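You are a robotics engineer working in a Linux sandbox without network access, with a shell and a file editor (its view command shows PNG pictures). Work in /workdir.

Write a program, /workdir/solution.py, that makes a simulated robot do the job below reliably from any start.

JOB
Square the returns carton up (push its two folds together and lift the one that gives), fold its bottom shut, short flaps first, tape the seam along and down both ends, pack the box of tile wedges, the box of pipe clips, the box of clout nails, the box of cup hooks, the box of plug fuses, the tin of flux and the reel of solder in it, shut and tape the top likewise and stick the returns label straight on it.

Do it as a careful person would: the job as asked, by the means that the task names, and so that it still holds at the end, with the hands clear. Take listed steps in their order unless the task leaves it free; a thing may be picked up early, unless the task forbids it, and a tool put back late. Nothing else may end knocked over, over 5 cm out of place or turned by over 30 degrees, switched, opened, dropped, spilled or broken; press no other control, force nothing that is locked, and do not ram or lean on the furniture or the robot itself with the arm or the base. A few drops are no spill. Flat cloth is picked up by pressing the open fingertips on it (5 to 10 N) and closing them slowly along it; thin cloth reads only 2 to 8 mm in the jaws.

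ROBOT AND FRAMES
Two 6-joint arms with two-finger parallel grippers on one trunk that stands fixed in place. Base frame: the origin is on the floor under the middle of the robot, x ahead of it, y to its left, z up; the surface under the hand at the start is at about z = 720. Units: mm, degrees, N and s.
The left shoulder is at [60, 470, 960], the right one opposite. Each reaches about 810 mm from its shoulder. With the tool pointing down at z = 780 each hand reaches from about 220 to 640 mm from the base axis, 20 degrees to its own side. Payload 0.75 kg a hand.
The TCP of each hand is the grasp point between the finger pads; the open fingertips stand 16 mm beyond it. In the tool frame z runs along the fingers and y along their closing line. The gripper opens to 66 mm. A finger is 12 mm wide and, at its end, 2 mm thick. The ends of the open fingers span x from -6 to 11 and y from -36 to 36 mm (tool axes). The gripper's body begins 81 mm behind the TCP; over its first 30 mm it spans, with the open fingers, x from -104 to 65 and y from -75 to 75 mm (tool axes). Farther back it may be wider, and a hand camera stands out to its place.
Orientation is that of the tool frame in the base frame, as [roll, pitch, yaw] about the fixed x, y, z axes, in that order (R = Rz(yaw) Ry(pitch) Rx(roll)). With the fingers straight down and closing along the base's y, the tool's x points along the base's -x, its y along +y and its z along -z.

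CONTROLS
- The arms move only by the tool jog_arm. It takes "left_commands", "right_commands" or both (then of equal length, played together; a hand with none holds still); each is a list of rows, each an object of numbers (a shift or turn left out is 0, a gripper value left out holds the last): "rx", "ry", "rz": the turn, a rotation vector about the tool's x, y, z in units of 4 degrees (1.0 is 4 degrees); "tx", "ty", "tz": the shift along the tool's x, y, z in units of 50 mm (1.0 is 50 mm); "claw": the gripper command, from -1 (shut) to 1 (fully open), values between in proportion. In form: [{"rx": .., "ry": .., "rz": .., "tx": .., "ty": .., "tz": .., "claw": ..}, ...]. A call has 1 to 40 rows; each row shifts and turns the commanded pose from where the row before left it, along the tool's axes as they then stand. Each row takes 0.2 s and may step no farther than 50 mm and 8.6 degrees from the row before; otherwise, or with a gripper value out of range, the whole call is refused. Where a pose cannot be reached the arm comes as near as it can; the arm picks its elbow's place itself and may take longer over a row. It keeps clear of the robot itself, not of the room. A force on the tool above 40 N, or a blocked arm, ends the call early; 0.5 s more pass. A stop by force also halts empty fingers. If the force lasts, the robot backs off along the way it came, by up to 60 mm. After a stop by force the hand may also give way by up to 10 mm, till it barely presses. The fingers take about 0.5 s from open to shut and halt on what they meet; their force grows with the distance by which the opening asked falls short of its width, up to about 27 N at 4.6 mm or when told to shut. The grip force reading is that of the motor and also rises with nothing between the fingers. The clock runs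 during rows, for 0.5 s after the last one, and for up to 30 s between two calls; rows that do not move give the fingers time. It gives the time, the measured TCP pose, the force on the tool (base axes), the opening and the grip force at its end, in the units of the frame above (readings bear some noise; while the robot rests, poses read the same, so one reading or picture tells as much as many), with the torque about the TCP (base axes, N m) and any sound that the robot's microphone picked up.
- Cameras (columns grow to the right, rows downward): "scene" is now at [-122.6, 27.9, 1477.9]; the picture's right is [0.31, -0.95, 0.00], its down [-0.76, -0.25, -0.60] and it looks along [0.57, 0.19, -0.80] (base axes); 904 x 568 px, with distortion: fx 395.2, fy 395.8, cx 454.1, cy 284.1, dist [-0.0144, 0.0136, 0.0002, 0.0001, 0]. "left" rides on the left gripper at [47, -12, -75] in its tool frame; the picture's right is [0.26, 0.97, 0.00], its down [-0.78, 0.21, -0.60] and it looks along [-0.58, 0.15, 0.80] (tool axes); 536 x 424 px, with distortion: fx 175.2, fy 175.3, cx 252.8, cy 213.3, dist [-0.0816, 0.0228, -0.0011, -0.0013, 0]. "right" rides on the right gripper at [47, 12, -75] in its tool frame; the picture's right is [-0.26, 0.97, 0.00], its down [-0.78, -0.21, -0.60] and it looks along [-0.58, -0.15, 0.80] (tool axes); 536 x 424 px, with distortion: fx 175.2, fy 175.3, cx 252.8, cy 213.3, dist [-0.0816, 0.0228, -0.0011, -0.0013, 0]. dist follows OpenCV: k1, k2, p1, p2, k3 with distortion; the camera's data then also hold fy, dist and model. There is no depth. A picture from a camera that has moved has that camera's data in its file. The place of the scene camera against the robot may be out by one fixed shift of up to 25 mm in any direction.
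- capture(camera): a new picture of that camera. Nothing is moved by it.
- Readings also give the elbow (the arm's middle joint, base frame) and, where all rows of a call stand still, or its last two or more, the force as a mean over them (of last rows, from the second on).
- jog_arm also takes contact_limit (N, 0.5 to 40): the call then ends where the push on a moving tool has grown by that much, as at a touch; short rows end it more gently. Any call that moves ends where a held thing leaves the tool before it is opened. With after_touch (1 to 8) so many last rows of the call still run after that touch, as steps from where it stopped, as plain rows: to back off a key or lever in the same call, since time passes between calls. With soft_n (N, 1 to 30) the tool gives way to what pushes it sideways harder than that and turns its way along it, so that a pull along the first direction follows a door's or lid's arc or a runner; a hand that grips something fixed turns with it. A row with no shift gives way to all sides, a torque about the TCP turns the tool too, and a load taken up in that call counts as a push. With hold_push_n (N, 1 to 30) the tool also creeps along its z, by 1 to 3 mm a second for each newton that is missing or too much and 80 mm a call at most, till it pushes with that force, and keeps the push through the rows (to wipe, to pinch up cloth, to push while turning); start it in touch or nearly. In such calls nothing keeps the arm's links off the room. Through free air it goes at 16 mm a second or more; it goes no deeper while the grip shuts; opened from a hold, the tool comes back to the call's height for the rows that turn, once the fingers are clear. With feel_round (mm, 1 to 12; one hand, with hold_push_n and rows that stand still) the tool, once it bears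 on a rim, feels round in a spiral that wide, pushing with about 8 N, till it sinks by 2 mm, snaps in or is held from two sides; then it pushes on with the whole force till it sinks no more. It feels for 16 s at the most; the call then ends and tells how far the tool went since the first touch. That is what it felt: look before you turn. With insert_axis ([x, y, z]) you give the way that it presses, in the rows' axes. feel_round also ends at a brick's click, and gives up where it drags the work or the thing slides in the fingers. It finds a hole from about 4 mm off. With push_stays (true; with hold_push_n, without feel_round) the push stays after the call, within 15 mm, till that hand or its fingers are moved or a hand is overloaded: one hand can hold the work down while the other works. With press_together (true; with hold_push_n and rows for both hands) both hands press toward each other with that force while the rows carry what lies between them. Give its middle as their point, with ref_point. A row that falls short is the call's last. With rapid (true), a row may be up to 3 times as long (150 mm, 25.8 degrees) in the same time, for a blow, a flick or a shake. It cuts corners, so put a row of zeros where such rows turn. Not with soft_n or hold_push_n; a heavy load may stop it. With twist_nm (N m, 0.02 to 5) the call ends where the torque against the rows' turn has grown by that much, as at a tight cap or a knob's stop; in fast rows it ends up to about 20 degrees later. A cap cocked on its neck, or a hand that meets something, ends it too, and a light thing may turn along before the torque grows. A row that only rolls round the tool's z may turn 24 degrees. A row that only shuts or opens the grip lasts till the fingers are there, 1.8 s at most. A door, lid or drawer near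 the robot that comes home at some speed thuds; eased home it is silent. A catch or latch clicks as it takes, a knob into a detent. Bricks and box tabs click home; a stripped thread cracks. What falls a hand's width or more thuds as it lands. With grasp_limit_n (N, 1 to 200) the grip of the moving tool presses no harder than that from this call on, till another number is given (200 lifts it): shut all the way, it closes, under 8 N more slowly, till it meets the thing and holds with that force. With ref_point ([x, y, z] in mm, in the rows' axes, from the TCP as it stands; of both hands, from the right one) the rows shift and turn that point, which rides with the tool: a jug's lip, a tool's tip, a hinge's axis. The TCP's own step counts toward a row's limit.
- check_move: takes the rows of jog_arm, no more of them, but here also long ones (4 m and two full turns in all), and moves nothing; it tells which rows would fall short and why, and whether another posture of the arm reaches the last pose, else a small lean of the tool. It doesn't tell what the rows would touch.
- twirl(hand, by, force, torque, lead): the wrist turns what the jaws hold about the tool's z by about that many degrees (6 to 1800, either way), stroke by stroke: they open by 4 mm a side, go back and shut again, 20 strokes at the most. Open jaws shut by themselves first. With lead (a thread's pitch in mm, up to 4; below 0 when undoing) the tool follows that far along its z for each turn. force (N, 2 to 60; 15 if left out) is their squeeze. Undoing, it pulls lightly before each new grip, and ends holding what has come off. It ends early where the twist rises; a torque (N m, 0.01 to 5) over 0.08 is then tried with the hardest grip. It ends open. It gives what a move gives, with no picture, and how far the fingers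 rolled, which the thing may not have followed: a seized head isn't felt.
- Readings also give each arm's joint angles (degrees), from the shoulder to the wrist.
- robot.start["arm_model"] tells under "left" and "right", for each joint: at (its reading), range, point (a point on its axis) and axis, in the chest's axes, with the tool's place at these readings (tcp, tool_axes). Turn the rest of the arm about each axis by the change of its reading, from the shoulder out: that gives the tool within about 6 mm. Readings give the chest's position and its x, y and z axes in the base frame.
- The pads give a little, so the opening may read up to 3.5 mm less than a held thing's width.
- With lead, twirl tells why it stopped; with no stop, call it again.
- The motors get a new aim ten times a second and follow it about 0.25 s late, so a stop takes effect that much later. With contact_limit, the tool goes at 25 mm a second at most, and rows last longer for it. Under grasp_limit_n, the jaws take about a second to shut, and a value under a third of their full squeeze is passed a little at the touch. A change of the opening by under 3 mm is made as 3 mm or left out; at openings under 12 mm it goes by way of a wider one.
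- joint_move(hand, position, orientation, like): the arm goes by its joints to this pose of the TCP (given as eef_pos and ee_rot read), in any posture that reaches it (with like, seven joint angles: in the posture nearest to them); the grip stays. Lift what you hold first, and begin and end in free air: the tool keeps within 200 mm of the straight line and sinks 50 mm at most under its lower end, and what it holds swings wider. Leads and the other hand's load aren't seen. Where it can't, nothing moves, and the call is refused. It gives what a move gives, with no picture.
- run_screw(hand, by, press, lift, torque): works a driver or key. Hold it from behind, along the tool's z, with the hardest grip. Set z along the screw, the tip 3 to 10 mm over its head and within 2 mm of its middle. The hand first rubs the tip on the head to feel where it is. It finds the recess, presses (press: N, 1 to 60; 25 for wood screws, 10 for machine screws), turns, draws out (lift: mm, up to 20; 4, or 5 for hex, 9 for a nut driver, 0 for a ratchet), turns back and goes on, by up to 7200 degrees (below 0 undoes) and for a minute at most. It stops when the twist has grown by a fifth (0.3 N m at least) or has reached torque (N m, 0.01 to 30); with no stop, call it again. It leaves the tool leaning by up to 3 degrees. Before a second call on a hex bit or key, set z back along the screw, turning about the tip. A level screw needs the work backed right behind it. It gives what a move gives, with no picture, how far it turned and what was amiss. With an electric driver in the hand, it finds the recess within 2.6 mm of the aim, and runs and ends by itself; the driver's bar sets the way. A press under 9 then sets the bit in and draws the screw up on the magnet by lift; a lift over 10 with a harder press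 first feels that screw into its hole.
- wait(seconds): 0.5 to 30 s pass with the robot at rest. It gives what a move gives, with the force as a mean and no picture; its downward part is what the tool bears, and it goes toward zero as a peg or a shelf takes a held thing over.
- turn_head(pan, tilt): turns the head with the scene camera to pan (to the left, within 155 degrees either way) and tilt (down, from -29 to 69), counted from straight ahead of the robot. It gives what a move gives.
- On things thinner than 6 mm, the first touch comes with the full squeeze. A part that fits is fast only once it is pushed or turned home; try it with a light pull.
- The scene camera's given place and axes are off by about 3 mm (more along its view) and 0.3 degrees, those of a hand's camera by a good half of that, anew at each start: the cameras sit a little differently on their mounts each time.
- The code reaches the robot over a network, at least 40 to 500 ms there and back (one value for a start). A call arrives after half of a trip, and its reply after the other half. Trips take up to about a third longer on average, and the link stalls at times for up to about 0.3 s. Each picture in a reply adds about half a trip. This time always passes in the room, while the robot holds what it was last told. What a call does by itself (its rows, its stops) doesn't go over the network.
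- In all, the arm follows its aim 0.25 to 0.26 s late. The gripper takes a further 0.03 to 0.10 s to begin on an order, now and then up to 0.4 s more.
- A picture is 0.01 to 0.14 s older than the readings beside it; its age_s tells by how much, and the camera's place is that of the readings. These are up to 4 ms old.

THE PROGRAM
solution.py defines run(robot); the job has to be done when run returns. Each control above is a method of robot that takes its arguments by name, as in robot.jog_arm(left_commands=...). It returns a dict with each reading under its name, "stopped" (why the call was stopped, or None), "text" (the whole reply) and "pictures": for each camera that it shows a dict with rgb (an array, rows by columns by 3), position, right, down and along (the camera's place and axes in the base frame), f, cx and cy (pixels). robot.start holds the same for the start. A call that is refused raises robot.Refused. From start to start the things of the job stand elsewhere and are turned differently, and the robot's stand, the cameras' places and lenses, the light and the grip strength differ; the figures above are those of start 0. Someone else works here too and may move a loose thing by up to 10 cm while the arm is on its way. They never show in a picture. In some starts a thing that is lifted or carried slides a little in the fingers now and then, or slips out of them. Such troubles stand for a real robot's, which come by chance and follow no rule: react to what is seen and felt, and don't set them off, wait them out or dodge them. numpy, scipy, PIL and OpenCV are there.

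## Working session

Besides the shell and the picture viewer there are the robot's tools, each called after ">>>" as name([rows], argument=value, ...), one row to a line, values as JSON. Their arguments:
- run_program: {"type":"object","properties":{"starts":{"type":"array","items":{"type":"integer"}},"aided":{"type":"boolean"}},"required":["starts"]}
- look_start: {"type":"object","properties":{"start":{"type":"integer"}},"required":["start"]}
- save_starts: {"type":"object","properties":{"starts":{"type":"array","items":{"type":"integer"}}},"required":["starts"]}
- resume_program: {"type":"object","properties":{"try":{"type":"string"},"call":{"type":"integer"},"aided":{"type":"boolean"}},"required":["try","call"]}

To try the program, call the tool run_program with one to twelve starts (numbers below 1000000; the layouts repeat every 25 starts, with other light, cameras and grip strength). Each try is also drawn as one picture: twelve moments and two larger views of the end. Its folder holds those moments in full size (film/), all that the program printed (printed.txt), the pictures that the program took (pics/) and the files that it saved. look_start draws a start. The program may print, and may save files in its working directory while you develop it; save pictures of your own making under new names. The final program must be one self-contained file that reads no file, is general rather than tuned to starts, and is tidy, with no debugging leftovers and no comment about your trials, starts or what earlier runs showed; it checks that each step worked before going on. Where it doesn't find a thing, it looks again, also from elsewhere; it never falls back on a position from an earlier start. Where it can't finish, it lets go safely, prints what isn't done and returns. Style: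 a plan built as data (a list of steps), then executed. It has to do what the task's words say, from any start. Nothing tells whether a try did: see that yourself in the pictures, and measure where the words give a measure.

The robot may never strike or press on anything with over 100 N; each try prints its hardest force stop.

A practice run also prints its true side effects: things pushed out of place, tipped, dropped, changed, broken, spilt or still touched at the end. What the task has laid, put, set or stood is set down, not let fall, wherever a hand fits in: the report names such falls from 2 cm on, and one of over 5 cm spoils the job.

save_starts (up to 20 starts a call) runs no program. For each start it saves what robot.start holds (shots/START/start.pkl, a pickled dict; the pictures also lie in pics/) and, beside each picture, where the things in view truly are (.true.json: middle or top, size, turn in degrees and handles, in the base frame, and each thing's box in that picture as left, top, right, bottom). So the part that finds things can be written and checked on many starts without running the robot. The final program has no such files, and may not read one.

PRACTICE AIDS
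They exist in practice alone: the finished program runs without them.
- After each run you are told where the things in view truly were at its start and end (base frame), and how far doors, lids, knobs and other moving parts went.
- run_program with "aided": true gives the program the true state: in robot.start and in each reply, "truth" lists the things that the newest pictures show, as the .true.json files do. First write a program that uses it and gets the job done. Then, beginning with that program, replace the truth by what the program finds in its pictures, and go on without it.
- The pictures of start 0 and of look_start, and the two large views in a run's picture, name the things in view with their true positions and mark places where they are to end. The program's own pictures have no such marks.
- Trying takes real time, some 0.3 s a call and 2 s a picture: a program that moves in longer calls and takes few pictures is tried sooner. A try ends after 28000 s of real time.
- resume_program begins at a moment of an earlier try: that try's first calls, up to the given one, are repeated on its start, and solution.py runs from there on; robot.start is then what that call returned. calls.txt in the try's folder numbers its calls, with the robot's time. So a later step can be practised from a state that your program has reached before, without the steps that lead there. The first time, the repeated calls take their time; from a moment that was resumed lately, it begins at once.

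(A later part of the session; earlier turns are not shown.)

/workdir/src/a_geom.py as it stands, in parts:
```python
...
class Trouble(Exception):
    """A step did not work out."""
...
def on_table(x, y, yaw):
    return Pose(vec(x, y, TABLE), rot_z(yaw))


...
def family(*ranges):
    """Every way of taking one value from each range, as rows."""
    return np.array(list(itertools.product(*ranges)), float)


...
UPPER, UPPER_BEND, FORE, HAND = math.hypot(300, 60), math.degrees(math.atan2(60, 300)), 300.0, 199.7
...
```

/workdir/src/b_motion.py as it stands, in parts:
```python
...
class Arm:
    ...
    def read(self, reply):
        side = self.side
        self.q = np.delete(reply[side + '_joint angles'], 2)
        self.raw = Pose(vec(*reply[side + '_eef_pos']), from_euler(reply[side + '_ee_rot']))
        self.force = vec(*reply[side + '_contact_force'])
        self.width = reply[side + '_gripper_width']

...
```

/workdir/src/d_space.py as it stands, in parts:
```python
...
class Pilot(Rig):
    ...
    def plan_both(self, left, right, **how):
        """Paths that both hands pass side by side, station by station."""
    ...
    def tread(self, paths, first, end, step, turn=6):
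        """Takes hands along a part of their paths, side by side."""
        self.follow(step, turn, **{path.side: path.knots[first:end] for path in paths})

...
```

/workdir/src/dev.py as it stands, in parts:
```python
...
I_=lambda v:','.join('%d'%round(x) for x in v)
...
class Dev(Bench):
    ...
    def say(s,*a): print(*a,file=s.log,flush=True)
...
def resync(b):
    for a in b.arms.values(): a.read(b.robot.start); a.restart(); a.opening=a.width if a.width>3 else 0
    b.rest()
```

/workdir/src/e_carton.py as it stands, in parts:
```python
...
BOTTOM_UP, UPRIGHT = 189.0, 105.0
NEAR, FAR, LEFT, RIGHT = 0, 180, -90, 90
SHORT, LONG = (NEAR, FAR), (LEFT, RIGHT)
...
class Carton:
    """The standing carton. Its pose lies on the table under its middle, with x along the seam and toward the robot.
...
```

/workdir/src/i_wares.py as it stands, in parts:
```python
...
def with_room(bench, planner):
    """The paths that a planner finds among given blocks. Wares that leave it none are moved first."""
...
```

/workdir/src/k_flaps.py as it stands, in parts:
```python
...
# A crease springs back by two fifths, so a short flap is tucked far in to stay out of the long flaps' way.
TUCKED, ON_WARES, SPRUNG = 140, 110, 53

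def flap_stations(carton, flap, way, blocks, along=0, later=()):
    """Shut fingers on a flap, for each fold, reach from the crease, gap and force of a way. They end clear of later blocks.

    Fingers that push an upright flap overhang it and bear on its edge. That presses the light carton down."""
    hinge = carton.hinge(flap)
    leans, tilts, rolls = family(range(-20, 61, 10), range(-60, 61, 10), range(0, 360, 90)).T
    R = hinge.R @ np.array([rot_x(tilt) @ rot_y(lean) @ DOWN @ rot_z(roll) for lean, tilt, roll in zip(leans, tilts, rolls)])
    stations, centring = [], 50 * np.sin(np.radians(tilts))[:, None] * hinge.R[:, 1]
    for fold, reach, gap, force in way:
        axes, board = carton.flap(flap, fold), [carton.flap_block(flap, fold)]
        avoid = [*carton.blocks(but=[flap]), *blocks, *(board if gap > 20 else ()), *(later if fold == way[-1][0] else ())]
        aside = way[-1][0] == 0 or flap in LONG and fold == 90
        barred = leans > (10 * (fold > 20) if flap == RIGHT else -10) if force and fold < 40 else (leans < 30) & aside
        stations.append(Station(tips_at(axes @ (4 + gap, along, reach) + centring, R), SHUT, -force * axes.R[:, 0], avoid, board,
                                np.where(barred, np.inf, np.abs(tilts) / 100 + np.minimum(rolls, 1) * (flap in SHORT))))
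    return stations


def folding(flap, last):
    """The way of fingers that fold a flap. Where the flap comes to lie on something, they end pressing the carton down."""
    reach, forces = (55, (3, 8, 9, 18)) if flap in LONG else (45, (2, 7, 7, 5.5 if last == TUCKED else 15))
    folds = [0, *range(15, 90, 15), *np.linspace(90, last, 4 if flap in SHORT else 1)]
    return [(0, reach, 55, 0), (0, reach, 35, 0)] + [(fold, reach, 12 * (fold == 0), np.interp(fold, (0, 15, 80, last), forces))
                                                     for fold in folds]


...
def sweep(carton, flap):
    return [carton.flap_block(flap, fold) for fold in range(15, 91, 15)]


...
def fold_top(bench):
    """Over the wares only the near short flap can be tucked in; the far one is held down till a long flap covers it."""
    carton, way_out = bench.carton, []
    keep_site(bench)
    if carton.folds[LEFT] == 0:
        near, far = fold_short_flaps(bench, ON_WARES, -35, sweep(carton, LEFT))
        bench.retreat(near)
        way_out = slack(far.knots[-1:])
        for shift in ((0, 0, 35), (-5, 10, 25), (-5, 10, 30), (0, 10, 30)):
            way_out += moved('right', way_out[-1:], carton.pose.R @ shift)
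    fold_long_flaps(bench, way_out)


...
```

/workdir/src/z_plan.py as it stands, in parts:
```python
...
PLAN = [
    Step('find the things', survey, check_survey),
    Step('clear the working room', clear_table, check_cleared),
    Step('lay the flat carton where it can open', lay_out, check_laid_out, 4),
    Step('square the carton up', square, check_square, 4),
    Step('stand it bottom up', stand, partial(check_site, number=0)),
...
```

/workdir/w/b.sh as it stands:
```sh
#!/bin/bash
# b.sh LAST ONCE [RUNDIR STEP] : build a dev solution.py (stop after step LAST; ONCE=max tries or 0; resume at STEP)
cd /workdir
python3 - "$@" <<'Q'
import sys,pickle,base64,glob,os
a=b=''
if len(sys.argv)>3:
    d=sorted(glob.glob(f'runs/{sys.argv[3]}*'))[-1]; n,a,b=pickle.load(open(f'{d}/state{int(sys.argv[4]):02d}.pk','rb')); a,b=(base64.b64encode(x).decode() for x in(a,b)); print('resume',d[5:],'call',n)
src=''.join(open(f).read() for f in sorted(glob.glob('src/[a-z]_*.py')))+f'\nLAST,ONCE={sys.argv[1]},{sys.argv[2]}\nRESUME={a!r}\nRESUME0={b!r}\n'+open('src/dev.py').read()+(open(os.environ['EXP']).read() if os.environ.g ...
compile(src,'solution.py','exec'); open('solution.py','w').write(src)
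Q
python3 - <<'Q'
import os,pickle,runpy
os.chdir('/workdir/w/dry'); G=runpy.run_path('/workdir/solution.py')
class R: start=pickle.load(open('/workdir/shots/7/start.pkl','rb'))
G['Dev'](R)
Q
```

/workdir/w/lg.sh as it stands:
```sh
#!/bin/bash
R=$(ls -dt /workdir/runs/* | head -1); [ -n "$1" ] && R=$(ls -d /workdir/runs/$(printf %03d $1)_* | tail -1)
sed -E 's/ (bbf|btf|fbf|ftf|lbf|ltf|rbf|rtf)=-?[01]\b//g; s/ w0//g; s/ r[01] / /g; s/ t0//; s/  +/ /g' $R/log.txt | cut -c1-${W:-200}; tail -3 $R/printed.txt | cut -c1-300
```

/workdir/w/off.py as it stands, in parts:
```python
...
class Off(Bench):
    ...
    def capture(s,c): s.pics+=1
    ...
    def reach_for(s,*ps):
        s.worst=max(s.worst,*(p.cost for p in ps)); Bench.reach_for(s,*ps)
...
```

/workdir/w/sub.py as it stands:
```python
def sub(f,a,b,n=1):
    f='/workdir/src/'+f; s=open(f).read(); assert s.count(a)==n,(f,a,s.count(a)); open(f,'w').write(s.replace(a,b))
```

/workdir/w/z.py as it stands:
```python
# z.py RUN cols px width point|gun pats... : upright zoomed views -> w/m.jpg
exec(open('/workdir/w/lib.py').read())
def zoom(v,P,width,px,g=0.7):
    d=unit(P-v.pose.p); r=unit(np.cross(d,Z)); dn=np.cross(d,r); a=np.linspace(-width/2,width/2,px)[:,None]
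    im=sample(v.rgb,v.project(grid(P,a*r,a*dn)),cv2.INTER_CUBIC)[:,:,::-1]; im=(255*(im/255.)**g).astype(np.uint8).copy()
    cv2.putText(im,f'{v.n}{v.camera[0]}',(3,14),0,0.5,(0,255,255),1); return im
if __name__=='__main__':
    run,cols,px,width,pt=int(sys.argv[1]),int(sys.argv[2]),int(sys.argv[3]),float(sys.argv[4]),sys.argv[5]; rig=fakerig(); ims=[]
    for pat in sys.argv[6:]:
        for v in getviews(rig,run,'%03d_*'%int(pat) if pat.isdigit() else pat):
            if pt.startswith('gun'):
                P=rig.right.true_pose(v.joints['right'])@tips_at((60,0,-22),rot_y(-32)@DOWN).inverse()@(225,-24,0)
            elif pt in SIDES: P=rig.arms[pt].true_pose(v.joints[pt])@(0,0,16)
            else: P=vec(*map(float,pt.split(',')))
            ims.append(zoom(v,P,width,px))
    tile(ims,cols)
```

```bash
cd /workdir; cat > x/a.py <<'E'

def fold_short_flaps(bench, last, along=0, later=()):
    carton = bench.carton
    paths = with_room(bench, lambda blocks: bench.plan_both(
        flap_stations(carton, NEAR, folding(NEAR, TUCKED), blocks),
        flap_stations(carton, FAR, folding(FAR, last), blocks, along, later), turn=15))
    fam=family(range(-20, 61, 10), range(-60, 61, 10), range(0,360,90))
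    for p in paths: bench.say(p.cost,p.room,[I_(fam[i]) for i in p.picks]); bench.say([I_(k.q) for k in p.knots[-5:]])
    bench.reach_for(*paths)
    bench.tread(paths, 1, -4, 6)
    for i in (-4,-3,-2,-1):
        bench.tread(paths, i, i+1 or None, 6); bench.say('   torque',bench.last['right_torque'],I_(bench.right.q-bench.right.aim)); bench.capture('scene'); bench.capture('left'); bench.capture('right')
    raise Trouble('x')
def pre(b):
    if not hasattr(b,'synced'): resync(b); b.synced=1
    fold_top(b)
PLAN[16]=PLAN[16]._replace(act=pre)
E
EXP=x/a.py w/b.sh 20 1 075 16
```

```text
resume 075_start7 call 301
```

>>> resume_program(try="075_start7", call=301, aided=false)

```text
start 7: the program ran to its end; ended at 994 s after 38 calls; force stops 0; side effects: none; picture: runs/079_start7/film.png
truly, at the start (base frame, mm): returns carton middle [390.0, -75.0, 722.0], turned -90.0 degrees; box of tile wedges middle [391.0, 173.0, 738.0], turned -16.0 degrees; returns carton inside top [345.0, -75.0, 808.0], turned -90.0 degrees; box of pipe clips middle [247.0, 144.0, 737.0], turned -10.0 degrees; box of clout nails middle [556.0, 247.0, 736.0], turned 45.0 degrees; box of cup hooks middle [244.0, 295.0, 734.0], turned -54.0 degrees; box of plug fuses middle [572.0, -89.0, 731.0], turned -177.0 degrees; tin of flux middle [621.0, 72.0, 737.0], turned -66.0 degrees; reel of solder middle [452.0, 312.0, 734.0], turned -78.0 degrees; returns label middle [615.0, -395.0, 795.0], turned -90.0 degrees; returns carton front bottom flap middle [296.0, -75.0, 722.0], turned to 0.0 degrees (shut 90.0, open 0.0); returns carton left bottom flap middle [300.0, -40.0, 729.0], turned to 0.0 degrees (shut 90.0, open 0.0); returns carton left wall middle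 [390.0, -40.0, 729.0], turned to 2.0 degrees (shut 90.0, open 0.0); returns carton back bottom flap middle [296.0, -245.0, 732.0], turned to 0.0 degrees (shut 90.0, open 0.0); returns carton back wall middle [390.0, -245.0, 732.0], turned to 178.0 degrees (shut 90.0, open 0.0); returns carton left top flap middle [480.0, -40.0, 729.0], turned to 0.0 degrees (shut 90.0, open 0.0)
truly, at the end (base frame, mm): returns carton middle [438.0, 18.0, 772.0], turned -24.0 degrees; box of tile wedges middle [451.0, -133.0, 745.0], turned 159.0 degrees; returns carton inside top [402.0, -61.0, 728.0], turned -24.0 degrees; box of pipe clips middle [473.0, -48.0, 744.0], turned -24.0 degrees; box of clout nails middle [381.0, -93.0, 741.0], turned -21.0 degrees; box of cup hooks middle [424.0, 173.0, 734.0], turned -22.0 degrees; box of plug fuses middle [447.0, -50.0, 772.0], turned 150.0 degrees; tin of flux middle [621.0, 72.0, 737.0], turned -66.0 degrees; reel of solder middle [452.0, 312.0, 734.0], turned -78.0 degrees; returns label middle [615.0, -395.0, 795.0], turned -90.0 degrees; red tape gun middle [425.0, -523.0, 749.0], turned 5.0 degrees; returns carton back top flap middle [370.0, -141.0, 866.0], turned to 1.1 degrees (shut 90.0, open 0.0); returns carton back wall middle [370.0, -142.0, 772.0], turned to 91.3 degrees (shut 90.0, open 0.0)
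truly, parts that move: returns carton front bottom flap turns from 90 (shut) to 0 (open) degrees: 0 at the start, 0 to 90.1 on the way, 90 at the end; returns carton left bottom flap turns from 90 (shut) to 0 (open) degrees: 0 at the start, 0 to 89.9 on the way, 89.7 at the end; returns carton left wall turns from 90 (shut) to 0 (open) degrees: 2 at the start, 2 to 88.7 on the way, 88.7 at the end; returns carton back bottom flap turns from 90 (shut) to 0 (open) degrees: 0 at the start, 0 to 90 on the way, 90 at the end; returns carton back wall turns from 90 (shut) to 0 (open) degrees: 178 at the start, 91.3 to 178 on the way, 91.3 at the end; returns carton left top flap turns from 90 (shut) to 0 (open) degrees: 0 at the start, 0 to 156.1 on the way, 87.8 at the end; returns carton back top flap turns from 90 (shut) to 0 (open) degrees: 0.8 at the start, -3.9 to 1.1 on the way, 1.1 at the end; returns carton front top flap turns from 90 (shut) to 0 (open) degrees: -4 at the start, -6.7 to -4 on the way, -6.7 at the end
fold the top shut: x
FAILED at 16
```

```bash
cd /workdir; w/lg.sh 79 | grep -v 'travel\|feel_t\|back_out\|grip [LR]' | tail -70
```

```text
== 16 fold the top shut n=301 t=909 cpu=1
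 [306s]
 carton 406,-52,154 -> 352,-15,161 q0.87
311 slide L 478,68,800 e 1,0,0 F 0,0,1 w66 R 346,-178,798 e 0,0,0 F 2,1,0 w66
 [314s]
 carton 412,-55,152 -> 411,-55,152 q0.87
0.8500356351497823 9.999984741210938 ['0,0,0', '0,0,0', '-10,10,0', '-10,10,0', '-10,10,0', '0,0,0', '0,0,0', '0,0,0', '0,0,0', '0,0,0', '0,0,0', '0,0,0']
['59,49,53,3,76,-145', '59,50,53,3,75,-145', '59,51,54,3,73,-145', '59,51,56,3,71,-145', '60,50,60,3,68,-145']
1.8989891526514977 1.066070556640625 ['0,0,0', '0,0,0', '-10,-10,0', '-10,-10,0', '-10,-10,0', '-10,-10,0', '0,-10,0', '10,-10,0', '20,-10,0', '30,-10,0', '40,0,0', '40,10,0']
['37,53,46,8,93,64', '34,59,39,17,99,63', '31,67,27,25,107,63', '27,66,33,36,102,55', '26,61,45,40,91,44']
319 fold_short_flaps L 342,-14,845 e 1,3,-5 F -2,4,5 R 462,-128,848 e -2,2,-2 F -3,-5,3
320 fold_short_flaps L 342,-15,834 e -1,3,-5 F -2,3,5 R 463,-128,835 e -1,1,-3 F -3,-2,5
 torque [-0.02, -0.11, -0.02] 0,0,0,0,0,0
 [321s]
 [322l]
 [323r]
324 fold_short_flaps L 340,-14,817 e -3,4,-9 F 0,0,7 R 464,-130,830 e -2,1,-1 r2 F -7,-1,11
 torque [-0.6, -0.36, -0.22] 0,0,1,0,0,2
 [325s]
 [326l]
 [327r]
328 fold_short_flaps L 335,-12,804 e -4,3,-10 F 3,-2,5 R 463,-116,841 e -9,11,16 r6 F -3,4,24
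 torque [-1.96, -0.48, -0.49] 2,-3,2,0,0,7
 [329s]
 [330l]
 [331r]
332 fold_short_flaps L 331,-9,799 e 0,3,-4 F 9,-7,0 R 482,-117,854 e 6,4,34 r8 Q0,-3,-1,0,1,10 F 1,4,36
 torque [-2.95, 0.0, -0.29] 0,-3,-1,0,1,10
 [333s]
 [334l]
 [335r]
!! fold the top shut: x
!! FAILED at 16
fold the top shut: x
FAILED at 16
```

```bash
cd /workdir; python3 w/z.py 79 3 400 420 430,-90,870 325 329 333 326 330 334
```

```text
(800, 1200, 3)
```

View /workdir/w/m.jpg

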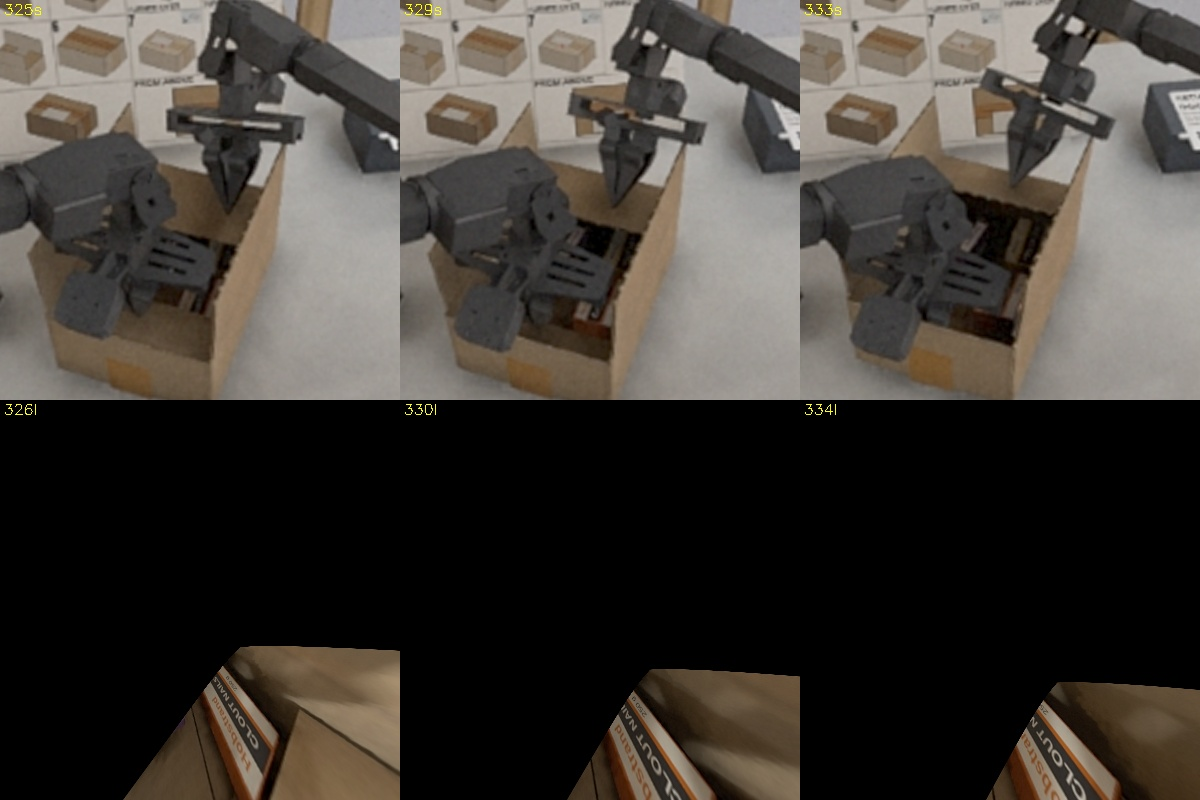

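```bash
cd /workdir; cat > /tmp/e.py <<'E'
exec(open('/workdir/w/sub.py').read())
sub('k_flaps.py',"np.minimum(rolls, 1) * (flap in SHORT))))","np.minimum(rolls, 1) * (way[-1][0] == TUCKED))))")
sub('k_flaps.py','''    reach, forces = (55, (3, 8, 9, 18)) if flap in LONG else (45, (2, 7, 7, 5.5 if last == TUCKED else 15))
    folds = [0, *range(15, 90, 15), *np.linspace(90, last, 4 if flap in SHORT else 1)]
    return [(0, reach, 55, 0), (0, reach, 35, 0)] + [(fold, reach, 12 * (fold == 0), np.interp(fold, (0, 15, 80, last), forces))
                                                     for fold in folds]
''','''    reaches, forces = {90: ((55, 55), (3, 8, 9, 18)), HELD: ((45, RE), (2, 7, 8, 15)), TUCKED: ((45, 45), (2, 7, 7, 5.5))}[last]
    folds = [*range(0, 90, 15), *np.linspace(90, last, 4 if flap in SHORT else 1)]
    way = [(fold, np.interp(fold, (45, 95), reaches), 12 * (fold == 0), np.interp(fold, (0, 15, 80, last), forces)) for fold in folds]
    return [(0, reaches[0], gap, 0) for gap in (55, 35)] + way
''')
sub('k_flaps.py',"TUCKED, ON_WARES, SPRUNG = 140, 110, 53","TUCKED, HELD, SPRUNG = 140, 105, 53\nRE=24")
sub('k_flaps.py',"fold_short_flaps(bench, ON_WARES, -35","fold_short_flaps(bench, HELD, -35")
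E
python3 /tmp/e.py; cat > w/t12.py <<'E'
import sys; sys.argv=sys.argv[:1]
exec(open('/workdir/w/off.py').read().rsplit("if __name__",1)[0])
fam=family(range(-20, 61, 10), range(-60, 61, 10), range(0,360,90))
b=Off(Fake); b.calls=b.rows=b.pics=0; b.noise=0; b.rng=np.random.default_rng(0); b.guards=[]
for RE,along in itertools.product((45,32,22),(-28,-35,-45)):
  print(RE,along)
  for pose in [(412,-55,152),(402,-45,149),(425,-60,156)]:
    c=b.carton=Carton(on_table(*pose),UPRIGHT)
    try:
        l,p=b.plan_both(flap_stations(c,NEAR,folding(NEAR,TUCKED),[]),flap_stations(c,FAR,folding(FAR,HELD),[],along,sweep(c,LEFT)),turn=15)
        print('   %.2f %.1f | %.2f %.1f'%(l.cost,l.room,p.cost,p.room),'roll',fam[p.picks[0]][2],' '.join(','.join('%d'%v for v in fam[i][:2]) for i in p.picks),'elbow',[int(k.q[2]-UPPER_BEND) for k in p.knots[2::3]])
    except Trouble as e: print(e)
E
export OMP_NUM_THREADS=1 OPENBLAS_NUM_THREADS=1; python3 w/t12.py
```

```text
45 -28
   0.76 10.0 | 0.65 6.1 roll 90.0 -10,0 -10,0 -10,0 -10,0 -10,0 0,0 10,0 10,0 10,0 10,0 10,0 10,0 elbow [44, 46, 45, 46]
   0.77 10.0 | 0.68 6.1 roll 90.0 -10,0 -10,0 -10,0 -10,0 -10,0 0,0 10,0 10,0 10,0 10,0 10,0 10,0 elbow [47, 49, 49, 49]
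   0.82 10.0 | 0.73 6.1 roll 90.0 -10,10 0,10 -10,0 -10,0 -10,0 -10,0 0,0 10,0 10,0 10,0 10,0 10,0 elbow [37, 48, 37, 37]
45 -35
   0.76 10.0 | 0.62 8.4 roll 90.0 -10,0 -10,0 -10,0 -10,0 -10,0 0,0 10,0 10,0 10,0 10,0 10,0 0,0 elbow [47, 49, 48, 55]
   0.77 10.0 | 0.66 8.4 roll 90.0 -10,0 -10,0 -10,0 -10,0 -10,0 0,0 10,0 10,0 10,0 10,0 10,0 0,0 elbow [50, 52, 51, 57]
   0.82 10.0 | 0.69 8.4 roll 90.0 -10,10 -10,0 -10,0 -10,0 -10,0 -10,0 0,0 10,0 10,0 10,0 10,0 0,0 elbow [40, 51, 40, 49]
45 -45
   0.76 10.0 | 0.59 8.4 roll 90.0 -10,0 -10,0 -10,0 -10,0 -10,0 0,0 10,0 10,0 10,0 10,0 0,0 0,0 elbow [51, 53, 52, 58]
   0.77 10.0 | 0.59 4.8 roll 0.0 0,0 0,0 -10,-10 -10,-10 -10,-10 -10,-10 0,-10 0,-10 0,-10 0,-10 0,-10 0,-10 elbow [43, 49, 49, 49]
   0.82 10.0 | 0.64 8.4 roll 90.0 -10,0 -10,0 -10,0 -10,0 -10,0 0,0 10,0 10,0 10,0 10,0 0,0 0,0 elbow [44, 47, 45, 53]
32 -28
   0.76 10.0 | 0.54 8.4 roll 90.0 -10,0 -10,0 -10,0 -10,0 -10,0 0,0 0,0 0,0 0,0 0,0 0,0 0,0 elbow [44, 46, 49, 50]
   0.77 10.0 | 0.57 8.4 roll 90.0 -10,0 -10,0 -10,0 -10,0 -10,0 0,0 0,0 0,0 0,0 0,0 0,0 0,0 elbow [47, 49, 52, 52]
   0.82 10.0 | 0.60 9.1 roll 90.0 -10,10 0,10 -10,0 -10,0 -10,0 0,0 0,0 0,0 0,0 0,0 0,0 0,0 elbow [37, 39, 43, 43]
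32 -35
   0.76 10.0 | 0.51 8.4 roll 90.0 -10,0 -10,0 -10,0 -10,0 -10,0 0,0 0,0 0,0 0,0 0,0 0,0 0,0 elbow [47, 49, 52, 52]
   0.77 10.0 | 0.54 8.4 roll 90.0 -10,0 -10,0 -10,0 -10,0 -10,0 0,0 0,0 0,0 0,0 0,0 0,0 0,0 elbow [50, 52, 55, 55]
   0.82 10.0 | 0.56 8.4 roll 90.0 -10,10 -10,0 -10,0 -10,0 -10,0 0,0 0,0 0,0 0,0 0,0 0,0 0,0 elbow [40, 43, 46, 46]
32 -45
   0.76 10.0 | 0.49 8.4 roll 90.0 -10,0 -10,0 -10,0 -10,0 -10,0 0,0 0,0 0,0 0,0 0,0 0,0 0,0 elbow [51, 53, 56, 56]
   0.77 10.0 | 0.50 6.1 roll 0.0 0,0 0,0 -10,-10 -10,-10 -10,-10 0,-10 0,-10 0,-10 0,-10 0,-10 0,-10 0,-10 elbow [43, 44, 47, 48]
   0.82 10.0 | 0.53 8.4 roll 90.0 -10,0 -10,0 -10,0 -10,0 -10,0 0,0 0,0 0,0 0,0 0,0 0,0 0,0 elbow [44, 47, 50, 50]
22 -28
   0.76 10.0 | 0.52 8.4 roll 90.0 -10,0 -10,0 -10,0 -10,0 -10,0 0,0 0,0 0,0 0,0 0,0 0,0 0,0 elbow [44, 46, 48, 48]
   0.77 10.0 | 0.56 8.4 roll 90.0 -10,0 -10,0 -10,0 -10,0 -10,0 0,0 0,0 0,0 0,0 0,0 0,0 0,0 elbow [47, 49, 51, 51]
   0.82 10.0 | 0.59 9.9 roll 90.0 -10,10 0,10 -10,0 -10,0 -10,0 0,0 0,0 0,0 0,0 0,0 0,0 0,0 elbow [37, 39, 41, 41]
22 -35
   0.76 10.0 | 0.50 8.4 roll 90.0 -10,0 -10,0 -10,0 -10,0 -10,0 0,0 0,0 0,0 0,0 0,0 0,0 0,0 elbow [47, 49, 51, 51]
   0.77 10.0 | 0.54 8.4 roll 90.0 -10,0 -10,0 -10,0 -10,0 -10,0 0,0 0,0 0,0 0,0 0,0 0,0 0,0 elbow [50, 52, 54, 54]
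   0.82 10.0 | 0.56 8.4 roll 90.0 -10,10 -10,0 -10,0 -10,0 -10,0 0,0 0,0 0,0 0,0 0,0 0,0 0,0 elbow [40, 43, 44, 44]
22 -45
   0.76 10.0 | 0.49 7.6 roll 0.0 0,0 0,0 -10,-10 -10,-10 -10,-10 0,-10 0,-10 0,-10 0,-10 0,-10 0,-10 0,-10 elbow [39, 41, 43, 43]
   0.77 10.0 | 0.46 7.6 roll 0.0 0,0 0,0 -10,-10 -10,-10 -10,-10 0,-10 0,-10 0,-10 0,-10 0,-10 0,-10 0,-10 elbow [43, 44, 46, 46]
   0.82 10.0 | 0.53 8.4 roll 90.0 -10,0 -10,0 -10,0 -10,0 -10,0 0,0 0,0 0,0 0,0 0,0 0,0 0,0 elbow [44, 47, 48, 48]
```

```bash
cd /workdir; cat > /tmp/e.py <<'E'
exec(open('/workdir/w/sub.py').read())
sub('k_flaps.py',"\nRE=24","")
sub('k_flaps.py',"HELD: ((45, RE),","HELD: ((45, 30),")
E
python3 /tmp/e.py;  cat > x/a.py <<'E'

def pre(b):
    if not hasattr(b,'synced'): resync(b); b.synced=1
    fold_top(b)
PLAN[16]=PLAN[16]._replace(act=pre)
E
EXP=x/a.py w/b.sh 20 2 075 16
```

```text
resume 075_start7 call 301
```

>>> resume_program(try="075_start7", call=301, aided=true)

```text
start 7: the program ran to its end; ended at 1253 s after 92 calls; force stops 0; side effects: none; picture: runs/080_start7/film.png
truly, at the start (base frame, mm): returns carton middle [390.0, -75.0, 722.0], turned -90.0 degrees; box of tile wedges middle [391.0, 173.0, 738.0], turned -16.0 degrees; returns carton inside top [345.0, -75.0, 808.0], turned -90.0 degrees; box of pipe clips middle [247.0, 144.0, 737.0], turned -10.0 degrees; box of clout nails middle [556.0, 247.0, 736.0], turned 45.0 degrees; box of cup hooks middle [244.0, 295.0, 734.0], turned -54.0 degrees; box of plug fuses middle [572.0, -89.0, 731.0], turned -177.0 degrees; tin of flux middle [621.0, 72.0, 737.0], turned -66.0 degrees; reel of solder middle [452.0, 312.0, 734.0], turned -78.0 degrees; returns label middle [615.0,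 -395.0, 795.0], turned -90.0 degrees; returns carton front bottom flap middle [296.0, -75.0, 722.0], turned to 0.0 degrees (shut 90.0, open 0.0); returns carton left bottom flap middle [300.0, -40.0, 729.0], turned to 0.0 degrees (shut 90.0, open 0.0); returns carton left wall middle [390.0, -40.0, 729.0], turned to 2.0 degrees (shut 90.0, open 0.0); returns carton back bottom flap middle [296.0, -245.0, 732.0], turned to 0.0 degrees (shut 90.0, open 0.0); returns carton back wall middle [390.0, -245.0, 732.0], turned to 178.0 degrees (shut 90.0, open 0.0); returns carton left top flap middle [480.0, -40.0, 729.0], turned to 0.0 degrees (shut 90.0, open 0.0)
truly, at the end (base frame, mm): returns carton middle [434.0, 3.0, 772.0], turned -18.0 degrees; box of cup hooks middle [424.0, 173.0, 734.0], turned -21.0 degrees; tin of flux middle [621.0, 72.0, 737.0], turned -66.0 degrees; reel of solder middle [452.0, 312.0, 734.0], turned -78.0 degrees; returns label middle [399.0, -120.0, 825.0], turned -107.0 degrees; red tape gun middle [426.0, -525.0, 749.0], turned 5.0 degrees; returns carton back wall middle [386.0, -164.0, 772.0], turned to 91.5 degrees (shut 90.0, open 0.0); returns carton back top flap middle [399.0, -123.0, 823.0], turned to 90.1 degrees (shut 90.0, open 0.0); label feeder middle [641.0, -395.0, 757.0], turned -90.0 degrees
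truly, parts that move: returns carton front bottom flap turns from 90 (shut) to 0 (open) degrees: 0 at the start, 0 to 90.1 on the way, 90 at the end; returns carton left bottom flap turns from 90 (shut) to 0 (open) degrees: 0 at the start, 0 to 89.9 on the way, 89.7 at the end; returns carton left wall turns from 90 (shut) to 0 (open) degrees: 2 at the start, 2 to 88.7 on the way, 88.5 at the end; returns carton back bottom flap turns from 90 (shut) to 0 (open) degrees: 0 at the start, 0 to 90 on the way, 90 at the end; returns carton back wall turns from 90 (shut) to 0 (open) degrees: 178 at the start, 91.3 to 178 on the way, 91.5 at the end; returns carton left top flap turns from 90 (shut) to 0 (open) degrees: 0 at the start, 0 to 143.5 on the way, 90 at the end; returns carton back top flap turns from 90 (shut) to 0 (open) degrees: 0.8 at the start, 0.8 to 90.3 on the way, 90.1 at the end; returns carton front top flap turns from 90 (shut) to 0 (open) degrees: -4 at the start, -4 to 90.3 on the way, 90.2 at the end
done
```

```bash
cd /workdir; w/lg.sh 80 | grep -v 'travel\|feel_t\|back_out\|grip [LR]' | tail -70
```

```text
327 fold_long_flaps R 469,-163,949 e -1,-1,-1 F 2,2,-1
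329 fold_long_flaps R 388,-94,840 e -4,-3,-1 F -10,-13,26
 [330s] C 431,7,772 y-17 t90 btf=90 bw=91 ftf=90 lbf=90 ltf=90 lw=89 rtf=90 rw=89
 carton 411,-56,152 -> 406,-75,164 q0.74
332 fold_long_flaps R 346,-184,895 e 2,-1,1 F -2,-2,0
334 fold_long_flaps L 490,66,890 e 2,0,-3 F 6,-7,-1
 [336s] C 434,5,772 y-18 t90 btf=53 bw=92
 carton 411,-56,152 -> 406,-78,163 q0.83
 [337s] C 434,5,772 y-18 t90 btf=53 bw=92
 carton 406,-78,163 -> 406,-78,163 57,55 q0.85
== 17 tape the top n=337 t=1067 cpu=4
 [338s] C 434,5,772 y-18 t90 btf=53 bw=92
 carton 406,-78,163 -> 405,-78,163 q0.83
341 tape L 305,-44,841 e -3,3,-1 F -4,9,23 w65
 [344r]
 hand sees tape gun q0.54 327,-548,5 -> 339,-547,6 err 5,1,1
345 take_gun R 389,-542,742 e -1,0,2 F -5,1,10 w50
347 take_gun R 390,-542,807 e 0,0,-3 F 3,-2,-7 w22
350 tape R 554,-117,968 e -1,-2,-1 F 11,0,-6 w22 heard:rip
351 tape R 441,-83,1016 e 0,-3,-6 F 6,4,-1 w22 heard:rip, rip, rip
352 tape L 305,-46,842 e -2,1,0 F -1,5,6 w66
353 tape L 304,-47,881 e -4,0,-1 F 1,-1,-2 w66
354 tape L 301,29,891 e 1,1,-1 F 0,-4,-2
356 tape L 448,-11,842 e 0,-2,3 F 2,-2,21
358 tape R 145,11,926 e 4,-3,-1 F -6,0,-2 w22 heard:rip, rip, rip, rip heard:rip, rip, rip
360 tape R 179,3,1040 e 0,1,1 F 0,2,-7 w22 heard:rip, snap
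361 tape L 448,-9,877 e -1,0,1 F 3,-3,-2
364 put_back R 384,-547,748 e 6,-4,9 r2 F -8,2,20 w22
365 put_back R 384,-547,748 e 7,-3,8 r2 F -7,2,22 w22
367 put_back R 368,-545,815 e 0,-1,-2 F 2,0,-3 w50
 [369s] C 434,3,772 y-18 t90 btf=90 bw=92
 carton 405,-78,163 -> 408,-80,163 90,92 q0.83
 cover 1.00
== 18 stick the label on n=369 t=1181 cpu=8
 [370s] C 434,3,772 y-18 t90 btf=90 bw=92
 carton 408,-80,163 -> 406,-80,163 q0.83
 [373r]
 hand sees returns label q0.76 610,-394,0 -> 610,-395,0 err -5,0,0
374 stick_label R 498,-394,808 e -1,0,1 F -2,-1,2 w24
375 stick_label R 553,-394,806 e 0,1,0 F -3,-1,2 w24
377 stick_label R 503,-396,926 e 0,-1,0 F 3,2,-3
379 stick_label R 340,-103,843 e -1,3,5 F -3,-2,11
381 stick_label R 298,-91,877 e -1,1,4 F 1,4,-4 w12
 [383s] C 434,3,772 y-18 t90 btf=90 bw=92
 carton 406,-80,163 -> 407,-81,163 q0.72
 carton 406,-80,163 -> 405,-80,162 q0.74
 carton 406,-80,163 -> 407,-80,163 q0.72
 carton 406,-80,163 -> 183,-1,112 q0.01
 carton 406,-80,163 -> 242,-16,156 q0.40
 label 0,41,0 q0.81
== 19 press the label down n=383 t=1222 cpu=9
 [384s] C 434,3,772 y-18 t90 btf=90 bw=92
 carton 407,-80,163 -> 407,-80,162 q0.72
 carton 407,-80,163 -> 406,-80,162 q0.74
 carton 407,-80,163 -> 407,-80,162 q0.72
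 carton 407,-80,163 -> 183,-5,114 q0.01
 carton 407,-80,163 -> 243,-13,154 q0.41
 label -1,42,1 q0.82
389 press_label R 346,-127,887 e 1,0,1 F 0,0,-2
 [391s] C 434,3,772 y-18 t90 btf=90 bw=92
 carton 407,-80,162 -> 407,-80,162 q0.72
 label 0,42,1 q0.82
== 20 leave the tape gun in its place n=391 t=1252 cpu=10
 [392s] C 434,3,772 y-18 t90 btf=90 bw=92
 find tape gun 1 328,-549,5 q0.50 err -7,2,0
 [393s] C 434,3,772 y-18 t90 btf=90 bw=92
 find tape gun 1 331,-549,5 q0.50 err -4,2,0
== end n=393 t=1252 cpu=11
!! done
done
```

```bash
cd /workdir; w/lg.sh 80 | grep -v 'travel\|feel_t\|back_out\|grip [LR]' | head -16; python3 w/z.py 80 2 600 380 400,-80,810 369 391
```

```text
== 16 fold the top shut n=301 t=909 cpu=1
 [306s] C 381,66,772 y-19 t90
 carton 406,-52,154 -> 352,-15,161 q0.87
311 slide L 478,68,800 e 0,0,0 F -3,1,2 w66 R 346,-179,797 e 0,-1,-1 F 2,1,0 w66
 [314s] C 452,21,772 y-28 t90 bw=91
 carton 412,-55,152 -> 411,-56,152 q0.88
319 fold_short_flaps L 340,-17,820 e -2,3,-6 F 0,0,7 R 465,-124,824 e -11,5,-13 r2 F -1,3,7
320 fold_short_flaps L 339,-15,818 e -3,4,-8 F -3,6,4
321 fold_short_flaps L 330,-12,800 e -2,2,-3 F 5,-8,1 R 466,-126,819 e -10,3,-12 r2 F -5,3,14
323 fold_top L 251,29,878 e 0,1,-2 F 2,-6,-1
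325 fold_long_flaps L 435,-19,838 e 5,1,-3 F 4,-6,16
 [326s] C 431,6,772 y-17 t90 bbf=90 bw=91 ftf=90 ltf=90 rbf=90 rtf=114 rw=89
 carton 411,-56,152 -> 407,-76,165 q0.76
327 fold_long_flaps R 469,-163,949 e -1,-1,-1 F 2,2,-1
329 fold_long_flaps R 388,-94,840 e -4,-3,-1 F -10,-13,26
 [330s] C 431,7,772 y-17 t90 btf=90 bw=91 ftf=90 lbf=90 ltf=90 lw=89 rtf=90 rw=89
(600, 1200, 3)
```

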